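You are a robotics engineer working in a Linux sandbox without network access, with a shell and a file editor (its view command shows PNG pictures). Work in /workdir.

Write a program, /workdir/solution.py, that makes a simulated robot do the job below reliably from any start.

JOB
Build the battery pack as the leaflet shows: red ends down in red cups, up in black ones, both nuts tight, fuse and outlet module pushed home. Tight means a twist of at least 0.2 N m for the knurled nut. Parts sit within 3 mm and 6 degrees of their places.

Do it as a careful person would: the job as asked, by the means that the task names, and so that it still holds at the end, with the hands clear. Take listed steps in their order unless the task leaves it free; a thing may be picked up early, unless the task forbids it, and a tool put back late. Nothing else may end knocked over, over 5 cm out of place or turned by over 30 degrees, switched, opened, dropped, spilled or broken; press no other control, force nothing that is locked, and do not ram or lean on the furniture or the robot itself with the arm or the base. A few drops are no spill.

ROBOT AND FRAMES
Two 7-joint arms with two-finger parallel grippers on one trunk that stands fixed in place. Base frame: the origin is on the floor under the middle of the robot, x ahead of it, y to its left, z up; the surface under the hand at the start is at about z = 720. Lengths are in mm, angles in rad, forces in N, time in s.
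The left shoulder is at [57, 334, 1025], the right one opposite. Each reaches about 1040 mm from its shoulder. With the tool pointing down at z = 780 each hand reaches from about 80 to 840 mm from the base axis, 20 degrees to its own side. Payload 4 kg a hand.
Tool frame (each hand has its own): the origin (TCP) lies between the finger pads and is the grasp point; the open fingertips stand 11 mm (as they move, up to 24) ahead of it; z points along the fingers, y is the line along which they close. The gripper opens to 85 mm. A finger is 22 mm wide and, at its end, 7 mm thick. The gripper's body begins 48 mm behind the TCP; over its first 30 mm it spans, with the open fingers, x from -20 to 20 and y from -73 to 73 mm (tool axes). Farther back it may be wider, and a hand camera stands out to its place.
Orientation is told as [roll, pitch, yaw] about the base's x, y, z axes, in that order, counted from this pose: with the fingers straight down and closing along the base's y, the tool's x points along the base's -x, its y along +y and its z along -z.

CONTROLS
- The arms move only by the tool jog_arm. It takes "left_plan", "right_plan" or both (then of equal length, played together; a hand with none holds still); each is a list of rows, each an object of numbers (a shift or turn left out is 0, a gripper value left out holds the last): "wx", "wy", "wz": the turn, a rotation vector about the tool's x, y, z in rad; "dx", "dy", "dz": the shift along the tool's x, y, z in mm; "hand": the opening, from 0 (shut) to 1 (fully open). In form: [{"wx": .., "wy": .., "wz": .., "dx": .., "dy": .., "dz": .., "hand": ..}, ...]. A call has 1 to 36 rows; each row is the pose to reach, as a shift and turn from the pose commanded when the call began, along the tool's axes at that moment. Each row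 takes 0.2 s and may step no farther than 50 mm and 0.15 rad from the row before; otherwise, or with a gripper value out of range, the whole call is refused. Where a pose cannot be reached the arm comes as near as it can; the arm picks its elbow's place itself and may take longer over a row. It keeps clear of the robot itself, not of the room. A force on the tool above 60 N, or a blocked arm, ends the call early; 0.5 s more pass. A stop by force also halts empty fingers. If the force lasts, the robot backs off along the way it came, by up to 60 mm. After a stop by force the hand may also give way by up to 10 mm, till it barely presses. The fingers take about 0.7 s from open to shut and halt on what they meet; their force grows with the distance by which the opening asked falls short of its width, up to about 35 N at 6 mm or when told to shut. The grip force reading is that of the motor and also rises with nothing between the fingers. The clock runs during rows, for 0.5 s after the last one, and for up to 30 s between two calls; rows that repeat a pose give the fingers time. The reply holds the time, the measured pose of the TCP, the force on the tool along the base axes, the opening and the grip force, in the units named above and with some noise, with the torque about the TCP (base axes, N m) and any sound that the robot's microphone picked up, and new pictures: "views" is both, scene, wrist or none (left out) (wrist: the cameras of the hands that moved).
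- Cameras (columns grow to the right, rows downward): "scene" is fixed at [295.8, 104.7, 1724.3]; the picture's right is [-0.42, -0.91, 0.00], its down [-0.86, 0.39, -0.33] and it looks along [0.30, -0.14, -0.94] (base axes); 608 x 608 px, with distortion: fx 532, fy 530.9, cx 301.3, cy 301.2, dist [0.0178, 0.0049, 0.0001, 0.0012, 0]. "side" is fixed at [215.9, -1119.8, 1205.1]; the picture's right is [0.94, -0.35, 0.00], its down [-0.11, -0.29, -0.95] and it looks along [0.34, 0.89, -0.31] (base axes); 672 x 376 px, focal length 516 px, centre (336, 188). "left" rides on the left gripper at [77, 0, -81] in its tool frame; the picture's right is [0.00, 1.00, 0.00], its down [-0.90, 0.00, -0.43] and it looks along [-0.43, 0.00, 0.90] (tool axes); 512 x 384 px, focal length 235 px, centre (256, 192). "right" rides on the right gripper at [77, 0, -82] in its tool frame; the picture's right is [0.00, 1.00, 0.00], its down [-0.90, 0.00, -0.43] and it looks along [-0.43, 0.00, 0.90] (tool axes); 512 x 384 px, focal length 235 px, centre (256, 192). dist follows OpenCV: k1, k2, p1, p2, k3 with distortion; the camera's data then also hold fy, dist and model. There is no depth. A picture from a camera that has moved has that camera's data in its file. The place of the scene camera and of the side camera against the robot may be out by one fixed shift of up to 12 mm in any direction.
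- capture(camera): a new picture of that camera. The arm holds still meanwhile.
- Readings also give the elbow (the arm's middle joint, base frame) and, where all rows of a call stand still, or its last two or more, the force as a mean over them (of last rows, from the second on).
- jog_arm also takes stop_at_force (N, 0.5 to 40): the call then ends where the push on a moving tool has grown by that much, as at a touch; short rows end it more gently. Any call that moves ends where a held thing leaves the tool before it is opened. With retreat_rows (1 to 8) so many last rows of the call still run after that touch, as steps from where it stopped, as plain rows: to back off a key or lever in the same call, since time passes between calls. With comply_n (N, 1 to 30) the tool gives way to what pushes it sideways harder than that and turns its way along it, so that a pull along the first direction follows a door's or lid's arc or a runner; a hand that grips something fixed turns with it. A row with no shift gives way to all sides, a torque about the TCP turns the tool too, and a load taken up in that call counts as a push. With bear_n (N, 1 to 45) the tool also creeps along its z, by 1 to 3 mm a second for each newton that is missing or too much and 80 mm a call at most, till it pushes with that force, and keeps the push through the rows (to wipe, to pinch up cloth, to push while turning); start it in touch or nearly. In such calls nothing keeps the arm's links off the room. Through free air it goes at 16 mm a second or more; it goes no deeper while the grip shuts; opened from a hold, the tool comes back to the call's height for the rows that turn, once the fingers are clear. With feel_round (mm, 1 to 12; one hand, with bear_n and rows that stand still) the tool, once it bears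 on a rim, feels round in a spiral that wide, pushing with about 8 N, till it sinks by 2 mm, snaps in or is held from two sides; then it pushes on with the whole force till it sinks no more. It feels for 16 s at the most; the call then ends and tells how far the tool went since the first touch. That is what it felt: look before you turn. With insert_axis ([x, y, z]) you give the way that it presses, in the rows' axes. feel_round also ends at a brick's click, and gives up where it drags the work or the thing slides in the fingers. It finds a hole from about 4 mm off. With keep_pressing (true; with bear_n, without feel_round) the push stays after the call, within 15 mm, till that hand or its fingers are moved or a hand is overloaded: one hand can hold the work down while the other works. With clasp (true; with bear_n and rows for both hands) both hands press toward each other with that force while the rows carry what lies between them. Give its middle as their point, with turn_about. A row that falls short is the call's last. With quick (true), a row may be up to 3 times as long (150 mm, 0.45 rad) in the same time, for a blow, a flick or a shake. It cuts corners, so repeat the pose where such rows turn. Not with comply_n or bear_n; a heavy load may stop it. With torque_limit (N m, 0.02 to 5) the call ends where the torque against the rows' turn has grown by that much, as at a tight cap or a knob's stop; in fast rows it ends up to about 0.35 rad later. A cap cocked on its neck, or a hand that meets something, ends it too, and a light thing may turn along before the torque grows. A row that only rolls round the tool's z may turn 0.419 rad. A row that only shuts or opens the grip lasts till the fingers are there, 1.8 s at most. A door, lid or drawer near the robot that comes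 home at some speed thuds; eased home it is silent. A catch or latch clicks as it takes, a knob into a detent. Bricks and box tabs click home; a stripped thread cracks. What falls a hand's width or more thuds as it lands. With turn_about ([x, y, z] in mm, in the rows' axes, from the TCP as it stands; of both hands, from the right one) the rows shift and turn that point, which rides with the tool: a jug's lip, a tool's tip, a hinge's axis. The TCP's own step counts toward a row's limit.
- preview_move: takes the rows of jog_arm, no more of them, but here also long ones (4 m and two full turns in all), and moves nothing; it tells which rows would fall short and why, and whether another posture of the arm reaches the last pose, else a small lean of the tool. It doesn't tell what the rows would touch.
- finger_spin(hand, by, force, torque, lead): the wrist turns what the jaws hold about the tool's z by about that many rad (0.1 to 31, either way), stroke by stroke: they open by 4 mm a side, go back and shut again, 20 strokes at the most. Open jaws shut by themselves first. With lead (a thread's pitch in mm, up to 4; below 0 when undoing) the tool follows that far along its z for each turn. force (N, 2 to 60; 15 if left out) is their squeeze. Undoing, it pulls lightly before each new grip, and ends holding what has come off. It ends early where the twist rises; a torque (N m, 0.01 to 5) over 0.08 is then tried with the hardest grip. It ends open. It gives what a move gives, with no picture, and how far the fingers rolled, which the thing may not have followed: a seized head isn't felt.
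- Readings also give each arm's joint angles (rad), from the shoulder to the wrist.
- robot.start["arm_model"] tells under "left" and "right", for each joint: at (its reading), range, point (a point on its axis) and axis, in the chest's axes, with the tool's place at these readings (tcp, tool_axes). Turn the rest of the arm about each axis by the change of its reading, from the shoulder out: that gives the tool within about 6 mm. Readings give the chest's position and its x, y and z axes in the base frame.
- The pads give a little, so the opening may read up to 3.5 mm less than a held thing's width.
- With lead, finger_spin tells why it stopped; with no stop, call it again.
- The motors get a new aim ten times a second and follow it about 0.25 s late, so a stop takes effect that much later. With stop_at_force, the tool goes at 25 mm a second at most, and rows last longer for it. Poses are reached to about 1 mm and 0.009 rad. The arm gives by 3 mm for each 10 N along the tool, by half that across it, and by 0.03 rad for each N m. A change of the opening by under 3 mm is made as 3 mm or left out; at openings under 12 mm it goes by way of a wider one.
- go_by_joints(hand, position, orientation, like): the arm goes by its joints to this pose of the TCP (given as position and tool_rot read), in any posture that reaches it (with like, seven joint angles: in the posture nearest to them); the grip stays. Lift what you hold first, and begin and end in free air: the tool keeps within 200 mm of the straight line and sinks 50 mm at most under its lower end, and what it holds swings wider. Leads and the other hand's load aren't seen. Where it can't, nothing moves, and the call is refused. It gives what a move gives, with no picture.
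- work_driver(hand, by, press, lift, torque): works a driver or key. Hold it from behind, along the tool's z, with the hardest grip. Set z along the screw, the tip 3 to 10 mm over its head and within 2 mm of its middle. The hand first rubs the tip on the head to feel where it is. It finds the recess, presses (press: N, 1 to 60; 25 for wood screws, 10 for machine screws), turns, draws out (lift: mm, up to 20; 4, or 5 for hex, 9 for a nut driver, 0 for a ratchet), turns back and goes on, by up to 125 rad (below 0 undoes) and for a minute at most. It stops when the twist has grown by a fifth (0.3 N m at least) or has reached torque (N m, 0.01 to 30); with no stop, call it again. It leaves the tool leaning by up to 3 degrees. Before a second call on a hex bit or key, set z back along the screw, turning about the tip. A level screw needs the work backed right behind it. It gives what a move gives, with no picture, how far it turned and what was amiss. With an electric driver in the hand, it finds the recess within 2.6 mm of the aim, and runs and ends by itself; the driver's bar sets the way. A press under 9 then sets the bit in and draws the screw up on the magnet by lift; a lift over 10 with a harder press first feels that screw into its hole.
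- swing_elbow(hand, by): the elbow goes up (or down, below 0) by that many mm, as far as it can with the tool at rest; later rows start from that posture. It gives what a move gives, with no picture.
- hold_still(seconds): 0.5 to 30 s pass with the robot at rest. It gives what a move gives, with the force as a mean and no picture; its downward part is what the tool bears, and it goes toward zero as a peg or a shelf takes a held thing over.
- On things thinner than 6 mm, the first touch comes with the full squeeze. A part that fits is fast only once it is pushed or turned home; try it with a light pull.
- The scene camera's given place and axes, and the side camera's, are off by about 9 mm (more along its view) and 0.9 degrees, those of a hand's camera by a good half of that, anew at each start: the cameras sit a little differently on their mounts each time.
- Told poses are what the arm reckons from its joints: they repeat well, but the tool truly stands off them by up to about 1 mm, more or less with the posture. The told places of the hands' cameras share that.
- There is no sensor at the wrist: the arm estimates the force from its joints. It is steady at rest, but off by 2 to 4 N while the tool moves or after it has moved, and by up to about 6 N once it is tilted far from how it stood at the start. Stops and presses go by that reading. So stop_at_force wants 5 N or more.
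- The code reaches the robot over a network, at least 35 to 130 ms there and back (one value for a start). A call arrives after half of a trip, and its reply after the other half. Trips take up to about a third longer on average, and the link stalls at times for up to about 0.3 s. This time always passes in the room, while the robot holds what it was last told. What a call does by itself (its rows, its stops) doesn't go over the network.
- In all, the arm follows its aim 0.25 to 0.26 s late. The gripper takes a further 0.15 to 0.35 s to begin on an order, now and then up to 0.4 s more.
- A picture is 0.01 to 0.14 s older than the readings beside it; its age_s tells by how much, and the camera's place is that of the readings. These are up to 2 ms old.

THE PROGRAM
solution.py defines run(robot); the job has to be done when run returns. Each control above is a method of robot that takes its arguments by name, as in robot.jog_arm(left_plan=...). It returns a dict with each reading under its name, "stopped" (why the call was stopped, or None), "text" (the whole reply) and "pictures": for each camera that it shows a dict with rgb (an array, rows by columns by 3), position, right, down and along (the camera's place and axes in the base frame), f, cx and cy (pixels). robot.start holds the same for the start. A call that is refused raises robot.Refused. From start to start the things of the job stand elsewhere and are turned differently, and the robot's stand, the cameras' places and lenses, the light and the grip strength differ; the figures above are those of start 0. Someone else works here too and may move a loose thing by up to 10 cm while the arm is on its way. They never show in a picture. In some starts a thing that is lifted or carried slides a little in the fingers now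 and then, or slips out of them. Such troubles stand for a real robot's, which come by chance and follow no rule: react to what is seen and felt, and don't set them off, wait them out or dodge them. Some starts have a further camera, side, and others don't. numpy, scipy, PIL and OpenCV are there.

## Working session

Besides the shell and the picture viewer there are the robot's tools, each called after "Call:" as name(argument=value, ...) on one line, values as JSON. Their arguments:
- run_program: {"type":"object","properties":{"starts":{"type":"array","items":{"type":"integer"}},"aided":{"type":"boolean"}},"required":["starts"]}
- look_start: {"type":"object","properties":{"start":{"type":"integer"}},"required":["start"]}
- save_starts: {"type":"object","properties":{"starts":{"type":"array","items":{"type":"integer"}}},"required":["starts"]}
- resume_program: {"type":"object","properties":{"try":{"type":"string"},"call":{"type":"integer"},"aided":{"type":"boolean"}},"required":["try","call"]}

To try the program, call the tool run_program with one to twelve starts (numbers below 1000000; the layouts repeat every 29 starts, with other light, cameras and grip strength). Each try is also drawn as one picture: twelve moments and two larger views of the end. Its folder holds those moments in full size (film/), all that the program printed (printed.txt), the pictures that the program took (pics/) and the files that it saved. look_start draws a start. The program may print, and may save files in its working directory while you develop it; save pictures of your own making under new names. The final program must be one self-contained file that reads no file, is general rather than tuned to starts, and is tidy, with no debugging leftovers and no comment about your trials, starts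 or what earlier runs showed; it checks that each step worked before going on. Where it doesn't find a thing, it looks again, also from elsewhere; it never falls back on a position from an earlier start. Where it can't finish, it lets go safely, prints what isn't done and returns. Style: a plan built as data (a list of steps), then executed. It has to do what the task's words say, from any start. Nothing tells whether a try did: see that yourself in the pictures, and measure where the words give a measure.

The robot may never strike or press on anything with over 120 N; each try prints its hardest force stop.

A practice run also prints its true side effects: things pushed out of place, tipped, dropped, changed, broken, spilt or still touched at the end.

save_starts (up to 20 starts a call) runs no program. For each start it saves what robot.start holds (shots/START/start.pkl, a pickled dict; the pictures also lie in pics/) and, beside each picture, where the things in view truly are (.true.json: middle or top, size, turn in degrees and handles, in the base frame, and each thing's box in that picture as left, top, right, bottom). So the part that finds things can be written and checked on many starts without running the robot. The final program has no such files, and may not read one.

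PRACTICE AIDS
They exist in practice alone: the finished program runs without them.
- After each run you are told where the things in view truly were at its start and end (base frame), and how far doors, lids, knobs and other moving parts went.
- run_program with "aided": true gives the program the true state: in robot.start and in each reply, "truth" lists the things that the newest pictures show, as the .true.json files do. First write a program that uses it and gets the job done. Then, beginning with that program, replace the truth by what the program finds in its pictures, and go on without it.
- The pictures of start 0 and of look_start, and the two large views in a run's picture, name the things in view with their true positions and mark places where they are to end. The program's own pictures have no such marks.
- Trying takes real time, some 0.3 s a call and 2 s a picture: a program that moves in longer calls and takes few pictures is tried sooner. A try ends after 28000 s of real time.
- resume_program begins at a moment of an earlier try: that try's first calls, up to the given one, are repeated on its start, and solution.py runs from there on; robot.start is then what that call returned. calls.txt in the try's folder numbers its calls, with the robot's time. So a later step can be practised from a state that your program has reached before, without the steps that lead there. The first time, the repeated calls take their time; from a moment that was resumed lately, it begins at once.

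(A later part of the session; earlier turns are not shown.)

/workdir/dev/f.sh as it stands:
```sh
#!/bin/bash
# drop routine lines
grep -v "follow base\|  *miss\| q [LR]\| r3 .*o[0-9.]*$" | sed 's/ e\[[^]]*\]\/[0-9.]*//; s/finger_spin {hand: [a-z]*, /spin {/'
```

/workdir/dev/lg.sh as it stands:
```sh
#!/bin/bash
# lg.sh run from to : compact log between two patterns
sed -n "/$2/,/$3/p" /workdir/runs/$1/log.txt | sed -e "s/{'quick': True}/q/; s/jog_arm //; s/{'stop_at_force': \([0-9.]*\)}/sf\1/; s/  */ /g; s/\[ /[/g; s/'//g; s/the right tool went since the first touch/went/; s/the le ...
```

```bash
cd /workdir; dev/lg.sh 012_start0 "STEP" "END" 200 | dev/f.sh | grep "TRIAL\|SPUN\|NUTZ\|spin\|rolled\|heard\|!!\|END\|Error"
```

```text
 v8 NUTZ 6.75 0.43880241495338024 [0.44 0.26] base [720.2 -40.25 732. -0. -0. 0.13]
 TRIAL sense 1 lim 0.03 turned 11.8 tq 0.18 -> 0.13 False None
 TRIAL sense -1 lim 0.03 turned -1.3 tq 0.13 -> -0.07 True None
 TRIAL sense -1 lim 0.06 turned -11.9 tq -0.08 -> 0.17 False None
 TRIAL sense 1 lim 0.03 turned 12.1 tq 0.17 -> 0.06 False None
!! nut 1: was refused: row 1 steps farther than a row can; nothing moved
 v22 NUTZ 6.75 0.4276322857078554 [0.41 0.25] base [720.47 -40.16 732. -0. -0. 0.17]
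 TRIAL sense 1 lim 0.03 turned 0.6 tq -0.02 -> 0.15 True None
 TRIAL sense 1 lim 0.06 turned 11.8 tq 0.15 -> -0.01 False None
 TRIAL sense -1 lim 0.03 turned -6.2 tq -0.01 -> 0.05 True None
 TRIAL sense -1 lim 0.06 turned -0.6 tq 0.05 -> 0.07 True None
 TRIAL sense -1 lim 0.10 turned -2.8 tq 0.08 -> -0.03 True None
 TRIAL sense -1 lim 0.15 turned -11.9 tq -0.04 -> 0.10 False None
 TRIAL sense 1 lim 0.03 turned 1.5 tq 0.09 -> -0.02 True None
 TRIAL sense 1 lim 0.06 turned 1.5 tq -0.01 -> 0.04 True None
 TRIAL sense 1 lim 0.10 turned 3.8 tq 0.04 -> 0.16 True None
 TRIAL sense 1 lim 0.15 turned 8.5 tq 0.16 -> 0.22 True None
 TRIAL sense 1 lim 0.20 turned 11.6 tq 0.21 -> -0.01 False None
!! nut 1: was refused: row 1 steps farther than a row can; nothing moved
 v36 NUTZ 6.75 0.44453295274494176 [0.42 0.27] base [720.47 -40.35 732. -0. -0. 0.17]
 TRIAL sense 1 lim 0.03 turned 2.5 tq 0.05 -> 0.10 True None
 TRIAL sense 1 lim 0.06 turned 6.9 tq 0.09 -> 0.08 True None
 TRIAL sense 1 lim 0.10 turned 0.6 tq 0.08 -> 0.09 True None
 TRIAL sense 1 lim 0.15 turned 11.9 tq 0.09 -> 0.10 False None
 TRIAL sense -1 lim 0.03 turned -1.2 tq 0.11 -> -0.12 True None
 TRIAL sense -1 lim 0.06 turned -11.7 tq -0.11 -> 0.08 False None
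 TRIAL sense 1 lim 0.03 turned 5.5 tq 0.08 -> 0.06 True None
 TRIAL sense 1 lim 0.06 turned 3.6 tq 0.05 -> -0.02 True None
 TRIAL sense 1 lim 0.10 turned 0.9 tq -0.02 -> 0.16 True None
 TRIAL sense 1 lim 0.15 turned 11.7 tq 0.16 -> 0.03 False None
!! nut 1: was refused: row 1 steps farther than a row can; nothing moved
 v50 NUTZ 6.50 0.46769177121951677 [0.49 0.29] base [720.37 -40.41 732. -0. -0. 0.13]
 TRIAL sense 1 lim 0.03 turned 1.6 tq -0.01 -> -0.02 True None
 TRIAL sense 1 lim 0.06 turned 2.2 tq -0.02 -> 0.04 True None
 TRIAL sense 1 lim 0.10 turned 4.5 tq 0.03 -> 0.11 True None
 TRIAL sense 1 lim 0.15 turned 5.2 tq 0.11 -> 0.28 True None
 TRIAL sense 1 lim 0.20 turned 11.8 tq 0.28 -> -0.03 False None
 TRIAL sense -1 lim 0.03 turned -0.8 tq -0.02 -> -0.05 True None
 TRIAL sense -1 lim 0.06 turned -0.6 tq -0.05 -> 0.08 True None
 TRIAL sense -1 lim 0.10 turned -2.2 tq 0.08 -> 0.14 True None
 TRIAL sense -1 lim 0.15 turned -11.8 tq 0.14 -> 0.05 False None
 TRIAL sense 1 lim 0.03 turned 0.7 tq 0.05 -> 0.15 True None
 TRIAL sense 1 lim 0.06 turned 2.2 tq 0.15 -> 0.13 True None
 TRIAL sense 1 lim 0.10 turned 11.7 tq 0.14 -> -0.04 False None
!! nut 1: was refused: row 1 steps farther than a row can; nothing moved
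 v64 NUTZ 6.50 0.44670826720752965 [0.47 0.27] base [720.41 -40.01 732. -0. -0. 0.18]
 TRIAL sense 1 lim 0.03 turned 0.9 tq 0.13 -> -0.03 True None
 TRIAL sense 1 lim 0.06 turned 0.5 tq -0.04 -> 0.19 True None
 TRIAL sense 1 lim 0.10 turned 12.0 tq 0.20 -> -0.02 False None
 TRIAL sense -1 lim 0.03 turned -6.6 tq -0.02 -> 0.17 True None
 TRIAL sense -1 lim 0.06 turned -0.3 tq 0.18 -> 0.20 True None
 TRIAL sense -1 lim 0.10 turned -0.5 tq 0.20 -> -0.04 True None
 TRIAL sense -1 lim 0.15 turned -11.8 tq -0.04 -> 0.19 False None
 TRIAL sense 1 lim 0.03 turned 11.9 tq 0.19 -> 0.01 False None
 TRIAL sense 1 lim 0.05 turned 0.6 tq -0.01 -> 0.06 True None
 TRIAL sense 1 lim 0.10 turned 11.8 tq 0.14 -> 0.06 False None
 #720 t967.1 spin {by: 31, force: 15, torque: 0.3, lead: 1.0} L [720.4 38.4 851.6] F[0.7 1. 0.6] o38.8
 > {fingers rolled: 14.486, strokes: 6} 
 #721 t1039.7 spin {by: 31, force: 15, torque: 0.3, lead: 1.0} L [720.7 38.4 849.3] F[0.3 0.4 0.6] o38.8
 > {fingers rolled: 15.708, strokes: 6} 
 #722 t1092.9 spin {by: 31, force: 15, torque: 0.3, lead: 1.0} L [720.4 38. 847.6] F[1.3 1.2 1.4] o39.2
 > the twist at the wrist rose to the torque asked for {fingers rolled: 7.418, strokes: 5} 
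 SPUN 0.3
 v65 NUTZ 0.75 0.4592413780378024 [0.53 0.3 ] base [720.24 -39.92 732. -0. -0. 0.14]
 TRIAL sense -1 lim 0.10 turned -0.2 tq 0.00 -> 0.03 True None
 TRIAL sense -1 lim 0.15 turned -0.4 tq 0.02 -> 0.16 True None
 TRIAL sense -1 lim 0.20 turned -0.2 tq 0.01 -> -0.02 True None
 TRIAL sense -1 lim 0.25 turned -0.3 tq -0.05 -> 0.00 True None
 TRIAL sense -1 lim 0.30 turned -0.6 tq -0.10 -> -0.12 True None
 TRIAL sense -1 lim 0.35 turned -11.2 tq -0.06 -> -0.07 True None
 TRIAL sense -1 lim 0.40 turned -11.4 tq 0.03 -> -0.04 False None
 #754 t1151.9 spin {by: 31, force: 15, torque: 0.4, lead: 1.0} L [719.6 39. 847.8] F[2.5 -0.4 0. ] o38.4
 > the twist at the wrist rose to the torque asked for {fingers rolled: 0.471, strokes: 2} 
 SPUN 0.4
 v66 NUTZ 0.50 1.053411295191034 [0.65 0.84] base [720.65 -39.98 732. -0. -0. 0.08]
 TRIAL sense -1 lim 0.10 turned -0.9 tq 0.19 -> 0.18 True None
 TRIAL sense -1 lim 0.15 turned -1.2 tq 0.13 -> 0.07 True None
 TRIAL sense -1 lim 0.20 turned -1.0 tq 0.19 -> 0.08 True None
 TRIAL sense -1 lim 0.25 turned -5.9 tq 0.15 -> -0.01 True None
 TRIAL sense -1 lim 0.30 turned -0.5 tq 0.07 -> 0.18 True None
 TRIAL sense -1 lim 0.35 turned -1.1 tq 0.07 -> 0.07 True None
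 TRIAL sense -1 lim 0.40 turned -11.6 tq 0.01 -> -0.03 False None
 #786 t1241.2 spin {by: 31, force: 15, torque: 0.5, lead: 1.0} L [720.2 39. 849.2] F[0.8 0.4 1.2] o38.8
 > the twist at the wrist rose to the torque asked for {fingers rolled: 4.974, strokes: 5} 
 SPUN 0.5
 v67 NUTZ 0.25 0.4111643863222614 [0.3 0.31] base [720.91 -39.22 732. -0. -0. -0.03]
 #790 t1312.9 spin {by: 31, force: 15, torque: 0.7, lead: 1.0} L [719.7 38.7 846.9] F[2.2 0.6 0.4] o38.4
 > {fingers rolled: 13.963, strokes: 5} 
 #791 t1379.4 spin {by: 31, force: 15, torque: 0.7, lead: 1.0} L [724.8 38.1 845.2] F[1. -0.2 0.6] o38.4
 > {fingers rolled: 10.943, strokes: 5} 
 #792 t1424.5 spin {by: 31, force: 15, torque: 0.7, lead: 1.0} L [726. 45.7 844.8] F[-0.3 0.5 1.8] o0.0
 > the grip shut on nothing {fingers rolled: 1.571, strokes: 3} 
 SPUN 0.7
!! nut 1: the base is not where it was
 v82 NUTZ -0.75 1.1252132352622182 [0.76 0.96] base [688.86 -48.49 732. -0. 0. -25.49]
 TRIAL sense 1 lim 0.03 turned 2.2 tq 0.15 -> 0.33 True None
 TRIAL sense 1 lim 0.06 turned 11.9 tq 0.33 -> 0.17 False None
 TRIAL sense -1 lim 0.03 turned -1.4 tq 0.18 -> 0.02 True None
 TRIAL sense -1 lim 0.06 turned -5.2 tq 0.02 -> 0.18 True None
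 TRIAL sense -1 lim 0.10 turned -1.9 tq 0.18 -> 0.15 True None
 TRIAL sense -1 lim 0.15 turned -2.3 tq 0.16 -> -0.01 True None
 TRIAL sense -1 lim 0.20 turned -11.9 tq -0.01 -> 0.13 False None
 TRIAL sense 1 lim 0.03 turned 4.2 tq 0.12 -> 0.24 True None
 TRIAL sense 1 lim 0.06 turned 4.7 tq 0.24 -> 0.36 True None
 TRIAL sense 1 lim 0.10 turned 11.6 tq 0.37 -> 0.08 False None
!! nut 1: was refused: row 1 steps farther than a row can; nothing moved
 v96 NUTZ -0.50 1.0893859896156695 [0.71 0.95] base [689.11 -48.84 732. -0. -0. -25.44]
 TRIAL sense 1 lim 0.03 turned 0.6 tq 0.23 -> 0.38 True None
 TRIAL sense 1 lim 0.06 turned 11.8 tq 0.38 -> 0.21 False None
 TRIAL sense -1 lim 0.03 turned -2.1 tq 0.21 -> 0.15 True None
 TRIAL sense -1 lim 0.06 turned -1.5 tq 0.16 -> -0.01 True None
 TRIAL sense -1 lim 0.10 turned -0.5 tq 0.00 -> -0.01 True None
 TRIAL sense -1 lim 0.15 turned -12.2 tq 0.00 -> 0.17 False None
 TRIAL sense 1 lim 0.03 turned 2.9 tq 0.18 -> 0.25 True None
 TRIAL sense 1 lim 0.06 turned 11.7 tq 0.26 -> 0.24 False None
!! nut 1: was refused: row 1 steps farther than a row can; nothing moved
 v110 NUTZ -0.75 1.1062021715612802 [0.71 0.94] base [688.65 -49.15 732. -0. -0. -25.52]
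 TRIAL sense 1 lim 0.03 turned 1.8 tq 0.14 -> 0.07 True None
 TRIAL sense 1 lim 0.06 turned 1.5 tq 0.06 -> 0.00 True None
 TRIAL sense 1 lim 0.10 turned 0.6 tq 0.00 -> 0.09 True None
 TRIAL sense 1 lim 0.15 turned 3.3 tq 0.09 -> 0.22 True None
 TRIAL sense 1 lim 0.20 turned 11.7 tq 0.23 -> 0.12 False None
 TRIAL sense -1 lim 0.03 turned -3.5 tq 0.12 -> -0.06 True None
 TRIAL sense -1 lim 0.06 turned -11.9 tq -0.06 -> 0.16 False None
 TRIAL sense 1 lim 0.03 turned 2.7 tq 0.17 -> 0.29 True None
 TRIAL sense 1 lim 0.06 turned 12.1 tq 0.29 -> 0.10 False None
!! nut 1: was refused: row 1 steps farther than a row can; nothing moved
 v124 NUTZ -0.50 1.087442299288822 [0.69 0.96] base [688.44 -48.19 732. -0. -0. -25.46]
 TRIAL sense 1 lim 0.03 turned 1.4 tq -0.01 -> 0.09 True None
 TRIAL sense 1 lim 0.06 turned 1.0 tq 0.08 -> 0.03 True None
 TRIAL sense 1 lim 0.10 turned 3.2 tq 0.03 -> 0.16 True None
 TRIAL sense 1 lim 0.15 turned 11.8 tq 0.16 -> 0.19 False None
 TRIAL sense -1 lim 0.03 turned -0.6 tq 0.19 -> 0.24 True None
 TRIAL sense -1 lim 0.06 turned -0.8 tq 0.23 -> 0.17 True None
 TRIAL sense -1 lim 0.10 turned -1.0 tq 0.17 -> 0.16 True None
 TRIAL sense -1 lim 0.15 turned -12.0 tq 0.15 -> 0.22 False None
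 TRIAL sense 1 lim 0.03 turned 0.4 tq 0.22 -> 0.15 True None
 TRIAL sense 1 lim 0.06 turned 6.3 tq 0.14 -> 0.12 True None
 TRIAL sense 1 lim 0.10 turned 1.5 tq 0.12 -> 0.11 True None
 TRIAL sense 1 lim 0.15 turned 11.8 tq 0.11 -> 0.17 False None
!! nut 1: was refused: row 1 steps farther than a row can; nothing moved
!! Not done: nut 1
END t1709 calls 1004
```

```bash
cd /workdir; wc -l src/*.py; cat src/70_work.py
```

```text
   241 src/10_geometry.py
   183 src/20_shapes.py
   306 src/30_vision.py
   127 src/35_search.py
   296 src/40_scene.py
    61 src/45_relief.py
   285 src/50_arms.py
   223 src/60_routes.py
   331 src/70_work.py
    35 src/90_plan.py
  2088 total


# ---------------------------------------------------------------------------
# The work: looking, fetching, passing, seating, and checking each of them.
# ---------------------------------------------------------------------------

# Stations of a hand camera: x and distance from the middle of the point that it looks at, heading and tilt.
# The second sweep is made only where the first one leaves something unfound.
SWEEPS = (
    ((620, 330, 180, 0), (660, 110, 225, -5), (740, 110, -25, 25), (760, 340, 0, 25), (570, 250, 0, 20), (690, 190, -90, 0)),
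    ((700, 480, -90, 0), (620, 80, -90, 0), (850, 140, -20, 35), (830, 420, 15, 35), (590, 470, 30, 15), (560, 100, -30, 10)),
)
STATION_ORDER = ((0, 1), (1, 0), (2, 3), (3, 2), (4, 5), (5, 4))
UNSEEN_TABLE = [box(680, 0, 420, 1400, TABLE_HEIGHT, 850), box(980, 0, 160, 1400, TABLE_HEIGHT, 1020)]
TOUCH, PUSH = 7.0, 22.0
GIVE = 0.8
SEEN = 0.25
SEATED, PLUG_GRIP = 4.0, 11.5
THREAD = 5.5
MOST_MOVES, MOST_TROUBLES, MOST_CHECKS = 40, 9, 3


class Builder:
    """Carries out the steps of the plan."""

    def __init__(self, robot):
        self.body, self.scene = Body(robot), Scene()
        self.fitted, self.done, self.troubles = {}, set(), 0
        self.stale, self.doubtful = True, False

    def relief(self, *but):
        return Relief(self.scene.solids(*but) or UNSEEN_TABLE)

    def seat(self, step):
        return self.scene.one(step.host).pose @ step.offset

    # -- Looking --

    def sweep(self, stations):
        """Views of the whole mat from both hands."""
        middle, views = self.scene.mat.middle[1] if self.scene.mat else -50, []
        for pair in STATION_ORDER:
            goals = {}
            for arm, station in zip(self.body.arms, pair):
                x, y, heading, tilt = stations[station]
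                point = np.array([x, middle + arm.side * y, TABLE_HEIGHT + MAT_THICKNESS])
                goals[arm] = arm.looking_at(point, 330, facing(arm.side * heading, tilt)), FULL_OPENING
            self.body.travel(goals, self.relief())
            for arm in self.body.arms:
                views.append(self.body.look(arm))
                views[-1].cover_hand(arm.load.solids if arm.load else ())
        return views

    def take_stock(self):
        views, held = [], [arm.load for arm in self.body.arms if arm.load]
        for stations in SWEEPS:
            views += self.sweep(stations)
            self.scene.take_in(views, held)
            if not self.scene.missing(PARTS, held):
                break
        if not self.scene.pack:
            raise Trouble("the base was not found")
        self.stale = False

    def glance(self, arm, things):
        """One picture, which sets right the poses of the hand, its load and some things."""
        view, hiding = self.body.look(arm), []
        view.error.pose = np.eye(4) if things else arm.error
        if arm.load:
            (score, arm.load.pose), (slid_score, _) = self.scene.fit_load([view], arm.load)
            if slid_score > score + 0.1 + 0.12 * arm.checks or score < SEEN and not arm.checks:
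                raise Trouble(f"the {arm.load.shape.name} may have slid in the fingers")
            hiding = moved(view.hand, arm.load.solids)
        if things:
            if self.scene.follow(view, things, hiding) < SEEN:
                self.stale = True
                raise Trouble(f"the {things[0].shape.name} is not where it was")
            arm.error = view.error.pose
        return view

    def examine(self, arm):
        """Shows a load to the other hand's camera, to learn how it lies in the fingers."""
        other, load = self.body.other(arm), arm.load
        arm.error = other.error = np.eye(4)
        shown, attitude = shift(620, arm.side * 20, 960) @ facing(arm.side * 30, 0), facing(arm.side * 75, 72)
        eye = apply(shown, load.middle) - apply(attitude, other.told_mount[:3, 3] + (170 + load.shape.radius / 2) * (Z - X / 8))
        self.body.travel({arm: (shown, None), other: (pose(eye) @ attitude, FULL_OPENING)}, self.relief())
        (score, place), slid = self.scene.fit_load([self.body.look(arm), self.body.look(other)], load)
        if slid[0] > score + 0.04:
            score, place = slid
        load.pose = load.gripped = place
        arm.checks += 1
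        if score < SEEN or arm.checks > MOST_CHECKS:
            self.shed(arm)

    # -- Handling --

    def take_hold(self, arm, thing, place, width):
        """Shuts a hand on a part that is at a place."""
        self.body.grip(arm, 0)
        if not width - 5 < arm.opening < width + 2.5:
            self.body.grip(arm, max(width, arm.opening) + 8)
            raise Trouble(f"the fingers did not shut on the {thing.shape.name}")
        thing.pose = thing.gripped = squared(thing.shape, inv(arm.tool) @ place, width)
        arm.load, arm.width, arm.checks = thing, width, 0

    def let_go(self, arm, place):
        """Opens a hand as far as there is room, leaves its part at a place, and rises."""
        thing, arm.load = arm.load, None
        self.body.grip(arm, arm.width + self.relief().slack(arm.tool, arm.width, 14))
        thing.pose, thing.askew = place, False
        self.scene.things.append(thing)
        self.body.rise(arm, 6, 20, 42)
        return thing

    def sink(self, arm, level, force=TOUCH):
        """Goes straight down till the hand pushes with a force, or would at a level. Returns its height over that."""
        depths, whole = [0.0], arm.target[2, 3] - level + force * GIVE
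        while depths[-1] < whole:
            depths.append(min(depths[-1] + (5 if 6 < depths[-1] < whole - 22 and force == TOUCH else 2), whole))
        self.body.play({arm: [shift(z=-depth) @ arm.target for depth in depths[1:] or depths]}, stop_at_force=force)
        height = arm.tool[2, 3] - level
        if gap(arm.aim, arm.told)[0] > 3:
            self.body.play({arm: [shift(z=-1) @ arm.tool]})
        return height

    def shed(self, arm):
        """Puts down a load on a free spot by touch, however it lies in the fingers."""
        shape, attitude = arm.load.shape, aligning(arm.target[:3, 2], -Z) @ pose(axes=arm.target[:3, :3])
        lowest = pose(free_spots(self.body, self.scene, shape)[0] + fingertip(arm.opening) * Z) @ attitude
        self.body.travel({arm: (arm.within_reach(shift(z=2 * shape.radius) @ lowest), None)}, self.relief())
        self.sink(arm, lowest[2, 3])
        arm.load, self.stale = None, True
        self.body.grip(arm, min(arm.opening + 14, FULL_OPENING))

    def fetch(self, move, step):
        arm, thing, relief = move.arm, move.thing, self.relief(move.thing)
        grasp = inv(thing.pose) @ move.tool
        opening = min(move.width + relief.slack(move.tool, move.width, 20), FULL_OPENING)
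        rise = self.relief().excess(move.tool[None], arm.bulk(opening), 12)[0] + 18
        self.body.travel({arm: (shift(z=rise) @ move.tool, opening)}, self.relief())
        view = self.glance(arm, [thing])
        if not self.troubles and next(self.scene.gone(view), None):
            raise Trouble("something has been moved")
        tool = thing.pose @ grasp
        path = [arm.within_reach(shift(z=z) @ tool) for z in np.r_[np.arange(rise - 6, 6, -8), 3, 0]]
        if self.body.play({arm: path}, stop_at_force=10)["stopped"] and arm.tool[2, 3] > tool[2, 3] + 2:
            raise Trouble(f"the fingers met something on the way to the {thing.shape.name}")
        self.take_hold(arm, thing, thing.pose, move.width)
        self.scene.things.remove(thing)

    def hand_over(self, move, step):
        giver, taker, planned = move.arm, self.body.other(move.arm), move.arm.load.pose
        opening, taker.error = min(move.width + 16, FULL_OPENING), np.eye(4)
        self.body.travel({giver: (move.tool, None), taker: (move.tool @ move.taking @ shift(z=-STANDOFF), opening)}, self.relief())
        self.glance(giver, [])
        offered, views = Thing(step.shape, giver.tool @ giver.load.pose), [self.body.look(taker)]
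        goal = offered.pose @ inv(planned) @ move.taking
        self.body.glide(taker, goal @ shift(z=-24))
        if self.body.glide(taker, goal, 8, stop_at_force=10)["stopped"]:
            self.body.glide(taker, goal @ shift(z=-STANDOFF))
            raise Trouble("the hands did not meet well")
        views.append(self.body.look(taker))
        fingers = Solids(moved(giver.tool, gripper(giver.opening)))
        adjust([Trace(view, offered, fingers) for view in views], [Freedom([offered], pose(offered.middle), OFFERED)], [3, 2, 1.5])
        self.take_hold(taker, giver.load, offered.pose, move.width)
        giver.load = None
        self.body.grip(giver, min(giver.width + 12, FULL_OPENING))
        self.body.glide(giver, giver.target @ shift(z=-STANDOFF))

    def park(self, move, step):
        arm, planned = move.arm, move.arm.load.pose
        self.body.travel({arm: (shift(z=16) @ move.tool, None)}, self.relief())
        self.glance(arm, [])
        tool = move.tool @ planned @ inv(arm.load.pose)
        self.body.glide(arm, shift(z=6) @ tool)
        if self.sink(arm, tool[2, 3]) > SEATED:
            self.stale = True
            raise Trouble("something is in the way on the mat")
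        self.glance(arm, [self.let_go(arm, move.tool @ planned)])

    def deliver(self, move, step):
        arm = move.arm
        twin = inv(self.seat(step)) @ move.tool @ arm.load.pose

        def over(height):
            return shift(z=height) @ self.seat(step) @ twin @ inv(arm.load.pose)

        low = step.entry + 3
        high = max(self.relief().excess(move.tool[None], arm.bulk(arm.opening), 16)[0] + 14, low + 8)
        covering = step.shape in LARGE_PARTS
        self.body.travel({arm: (shift(-70 * covering) @ over(high), None)}, self.relief())
        self.glance(arm, self.scene.pack)
        path = stretch(arm.target, over(high), 25) + stretch(over(high), over(low + 3), 20) + [over(low)]
        self.body.play({arm: [arm.within_reach(tool) for tool in path]})
        for tries_left in (2, 1, 0):
            self.glance(arm, [] if covering else self.scene.pack)
            arm.aim = arm.told
            if self.miss(arm, over(0)) < 0.5 or not tries_left:
                break
            self.body.play({arm: stretch(arm.target, over(low + 3), 20) + [over(low + 1.5), over(low)]})
        step.insert(self, arm, step, over(0)[2, 3])
        self.adopt(self.let_go(arm, self.seat(step)), step)
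        self.confirm(arm, step)

    @staticmethod
    def miss(arm, tool):
        """How far, sideways, the underside of the load is from where it would be at a tool pose."""
        hull = apply(arm.load.pose, arm.load.shape.hull)
        now, then = apply(arm.tool, hull), apply(tool, hull)
        return norm((now - then)[then[:, 2] < then[:, 2].min() + 1, :2], axis=1).max()

    def adopt(self, thing, step):
        self.scene.join(thing, self.scene.one(step.host).seat @ step.offset)
        self.fitted[step.name] = thing

    def confirm(self, arm, step):
        """Looks whether a step's part is in its seat; if not, it counts as loose again."""
        if self.scene.bears_out(self.glance(arm, self.scene.pack), self.fitted[step.name], True) is False:
            self.scene.pack.remove(self.fitted.pop(step.name))
            raise Trouble(f"the {step.shape.name} is not seen in its place")

    # -- Ways to bring a part home; `level` is the height of the hand when the part is there --

    def feel_round(self, arm, level):
        """Feels for the hole with a part that bears on a rim, and lowers it. Returns its height over its seat."""
        self.body.play({arm: [arm.target]}, bear_n=8, feel_round=3, insert_axis=(-arm.tool[2, :3]).tolist())
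        return self.sink(arm, level)

    def slide_home(self, arm, step, level):
        if self.sink(arm, level) > SEATED and self.feel_round(arm, level) > SEATED:
            raise Trouble(f"the {step.shape.name} does not go down")

    def plug_in(self, arm, step, level):
        if self.sink(arm, level) < PLUG_GRIP and self.sink(arm, level, PUSH) < SEATED:
            return
        if self.feel_round(arm, level) > PLUG_GRIP or self.sink(arm, level, PUSH) > SEATED:
            raise Trouble(f"the {step.shape.name} does not go in")

    # -- Ways to make a part fast once it is in --

    def hover(self, step, height, opening):
        """Brings the hand that reaches it best over a step's part, pointing at a spot on that part's axis.

        Returns the arm, and its pose with the fingertips at that spot.
        """
        def pointing(attitude):
            tips = apply(self.fitted[step.name].pose, height * Z)
            return pose(tips, attitude[:3, :3]) @ shift(z=-fingertip(opening))

        options = []
        for arm, heading in itertools.product(self.body.arms, range(0, 360, 30)):
            tool = pointing(arm.within_reach(shift(z=3) @ pointing(facing(heading, 0))))
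            cost = arm.strain(tool) + angle(tool[:3, 2], -Z) / 2 + gap(arm.tool, tool)[0] / 1000
            options.append((cost + self.relief().crowding(shift(z=3)[None] @ tool, opening)[0].clip(0, 9), arm, tool))
        _, arm, tool = min(options, key=lambda option: option[0])
        self.body.travel({arm: (shift(z=24) @ tool, opening)}, self.relief())
        self.glance(arm, self.scene.pack)
        self.body.play({arm: [arm.within_reach(shift(z=z) @ pointing(tool)) for z in (20, 16, 13)]})
        return arm, pointing(tool)

    def press_home(self, step):
        arm, tool = self.hover(step, step.shape.high[2], 0)
        self.sink(arm, tool[2, 3])
        height = self.sink(arm, tool[2, 3], PUSH + 8)
        self.body.rise(arm, 6, 20, 42)
        self.confirm(arm, step)
        if height > SEATED:
            raise Trouble(f"the {step.shape.name} stands proud")

    def tighten(self, step):
        pass

    # -- One step --

    def advance(self, step):
        """Makes the next move toward the end of a step."""
        if self.doubtful and self.body.holder:
            self.examine(self.body.holder)
        self.doubtful = False
        if self.stale:
            self.take_stock()
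        if step.name in self.fitted:
            if step.secure:
                step.secure(self, step)
            self.done.add(step.name)
            return
        things = [thing for thing in self.scene.loose if thing.shape is step.shape]
        for thing in things:
            if any(np.less(gap(thing.pose, twin), (2.5, 9)).all() for twin in self.seat(step) @ step.shape.twins):
                return self.adopt(thing, step)
        if not things and not self.body.holder:
            raise Trouble(f"no {step.shape.name} was found")
        strays = [thing for thing in things if self.scene.over_pack(thing)]
        move = Router(self.body, self.scene, step, self.seat(step)).next_move(strays or things)
        if move is NO_MOVE:
            if self.body.holder:
                self.shed(self.body.holder)
            raise Trouble(f"no way was found to fit the {step.shape.name}")
        {"fetch": self.fetch, "pass": self.hand_over, "park": self.park, "seat": self.deliver}[move.kind](move, step)

    def recover(self):
        """After trouble the hands rise; a part that is still held is to be examined, else all is looked over anew."""
        for arm in self.body.arms:
            with contextlib.suppress(Trouble):
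                if arm.tool[2, 3] < 930:
                    self.body.rise(arm, 8, 25, 50)
        self.doubtful, self.stale = True, self.stale or not self.body.holder

    def carry_out(self, step):
        """Returns whether the step got done."""
        self.troubles = 0
        for _ in range(MOST_MOVES):
            try:
                self.advance(step)
            except Trouble as trouble:
                print(f"{step.name}: {trouble}")
                self.troubles += 1
                self.recover()
            if step.name in self.done or self.troubles == MOST_TROUBLES:
                break
        return step.name in self.done

    def stand_clear(self):
        """Puts down what is still held, and takes the hands away from the work."""
        for arm in self.body.arms:
            with contextlib.suppress(Trouble):
                if arm.load:
                    self.shed(arm)
        with contextlib.suppress(Trouble):
            self.body.travel({arm: (arm.rest, None) for arm in self.body.arms}, self.relief())
```

```bash
cd /workdir; cat src/90_plan.py; cat dev/x3.py; cat dev/build.py
```

```text
# ---------------------------------------------------------------------------
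# The plan, in the leaflet's order. A step has its part, the thing and the pose
# in which that has its seat, the way down from first touch to seat, how it is
# put in, how it is made fast afterwards, and how far the hand may lean.
# ---------------------------------------------------------------------------

Step = namedtuple("Step", "name shape host offset entry insert secure most_lean", defaults=(Builder.slide_home, None, 90))

PLAN = [
    *(Step(f"cell {i + 1}, red end up", CELL, BASE, shift(x, y, 9.7), 12.8)
      for i, (x, y, colour) in enumerate(CUPS) if colour == "black"),
    *(Step(f"cell {i + 1}, red end down", CELL, BASE, shift(x, y, 74.7) @ UPSIDE_DOWN, 12.8)
      for i, (x, y, colour) in enumerate(CUPS) if colour == "red"),
    *(Step(f"sleeve {i + 1}", SLEEVE, BASE, shift(0, y, 9.7), ROD_TOP - 9.7) for i, y in enumerate(RODS)),
    Step("holder", HOLDER, BASE, shift(0, 0, 64.7), ROD_TOP - 64.7),
    Step("red link", RED_LINK, HOLDER, shift(0, 40.5, 10), 14),
    Step("black link", BLACK_LINK, HOLDER, shift(0, -40.5, 10), 14),
    Step("blue link", BLUE_LINK, HOLDER, shift(0, 0, 10), 14),
    Step("board", BOARD, BASE, shift(0, 0, 84.7), ROD_TOP - 84.7),
    *(Step(f"nut {i + 1}", NUT, BASE, shift(0, y, 90 + THREAD), ROD_TOP - 90 - THREAD, secure=Builder.tighten, most_lean=7)
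      for i, y in enumerate(RODS)),
    Step("fuse", FUSE, BOARD, pose(FUSE_SOCKET), 16.5, Builder.plug_in, Builder.press_home),
    Step("outlet module", OUTLET, BOARD, pose(OUTLET_SOCKET), 9.7, Builder.plug_in, Builder.press_home),
]


def run(robot):
    builder = Builder(robot)
    for index, step in enumerate(PLAN):
        if not builder.carry_out(step):
            print("Not done:", "; ".join(step.name for step in PLAN[index:]))
            break
    builder.stand_clear()
def nut_z(b, arm, step):
    v = b.glance(arm, b.scene.pack); t = b.fitted[step.name]; g = Thing(NUT, t.pose); tr = Trace(v, g, Solids(b.scene.solids(t)))
    zs = np.arange(-9, 5, .25); sc = tr.rate(np.array([shift(z=z) for z in zs])); g.pose = shift(z=zs[sc.argmax()]) @ g.pose
    log('   v%d NUTZ %.2f' % (v.k, THREAD + zs[sc.argmax()]), sc.max(), Trace(v, g, None).agreement(), 'base', tw(b.scene.pack[0].pose)); overlay(v, [Trace(v, g, None)], 'nut')
def tq(arm, r): log('      torque', r[arm.name + '_ft_torque'], 'grip', r[arm.name + '_finger_force'], 'rot', r[arm.name + '_tool_rot'])
def tighten(self, step):
    arm, tool = self.hover(step, 3.5, 38); log('   lean %.1f' % angle(tool[:3, 2], -Z)); nut_z(self, arm, step)
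    self.body.play({arm: [shift(z=z) @ tool for z in (9, 5, 2, 0)]}, stop_at_force=10)
    for by in (12, 31, 31):
        r = self.body.work(arm, "finger_spin", by=by, force=15, torque=0.3, lead=1.0); tq(arm, r); log('      TEXT', r['text'][:200].replace('\n', ' | '))
        z = arm.target; self.body.rise(arm, 5, 14); nut_z(self, arm, step); self.body.glide(arm, z, 5)
        if r['stopped']: break
    self.body.grip(arm, 0); z = arm.target
    r = self.body.play({arm: [z @ turn(Z, 1.5 * i) for i in range(1, 25)]}, torque_limit=0.24); tq(arm, r); log('      turned', tw(inv(z) @ arm.tool))
    tq(arm, self.body.call('hold_still', seconds=0.5))
    self.body.grip(arm, 38); tq(arm, self.body.call('hold_still', seconds=0.5)); self.body.rise(arm, 5, 14); nut_z(self, arm, step)
    t = self.fitted[step.name]; t.seat = shift(z=-THREAD) @ t.seat; self.scene.tidy_pack(); self.body.rise(arm, 28)
    self.confirm(arm, step)
@wrap(Builder, 'fetch')
def _(old, self, move, step):
    old(self, move, step); self.doubtful = P.get('ex') != step.name and step.name != 'nut 2'; P['ex'] = step.name
def experiment(s, robot):
    only('nut', 'fuse', 'outlet')
    PLAN[:] = [st._replace(secure=tighten) if st.shape is NUT else st for st in PLAN]
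    _run(robot)
import sys,glob,pickle,os,base64,zlib
src=''.join(open(f).read() for f in sorted(glob.glob('/workdir/src/*.py')))
def items(f):
    out=[]
    with open(f,'rb') as h:
        while True:
            try: out.append(pickle.load(h))
            except EOFError: return out
if __name__=='__main__':
    if len(sys.argv)>1:
        pf='/workdir/dev/prints.pkl'
        pr=pickle.load(open(pf,'rb')) if os.path.exists(pf) else {}
        for d in glob.glob('/workdir/shots/*/start.pkl'):
            n=int(d.split('/')[-2])
            if n not in pr.values(): st=pickle.load(open(d,'rb')); pr[tuple(map(float,st['left_position']))+tuple(map(float,st['right_position']))]=n
        pickle.dump(pr,open(pf,'wb'))
        src+=open('/workdir/dev/probe.py').read()+'PRINTS = %r\n'%pr
        if sys.argv[1]!='-': src+=open('/workdir/dev/'+sys.argv[1]).read()
        if len(sys.argv)>2:
            run,n=sys.argv[2],int(sys.argv[3]); st=[s for s in items(f'/workdir/runs/{run}/states.pkl') if s and s['n']==n][-1]
            src+='RESUME = %r\n'%base64.b64encode(zlib.compress(pickle.dumps((items(f'/workdir/runs/{run}/start.pkl')[0],st))))
    open('/workdir/solution.py','w').write(src); compile(src,'solution.py','exec')
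```

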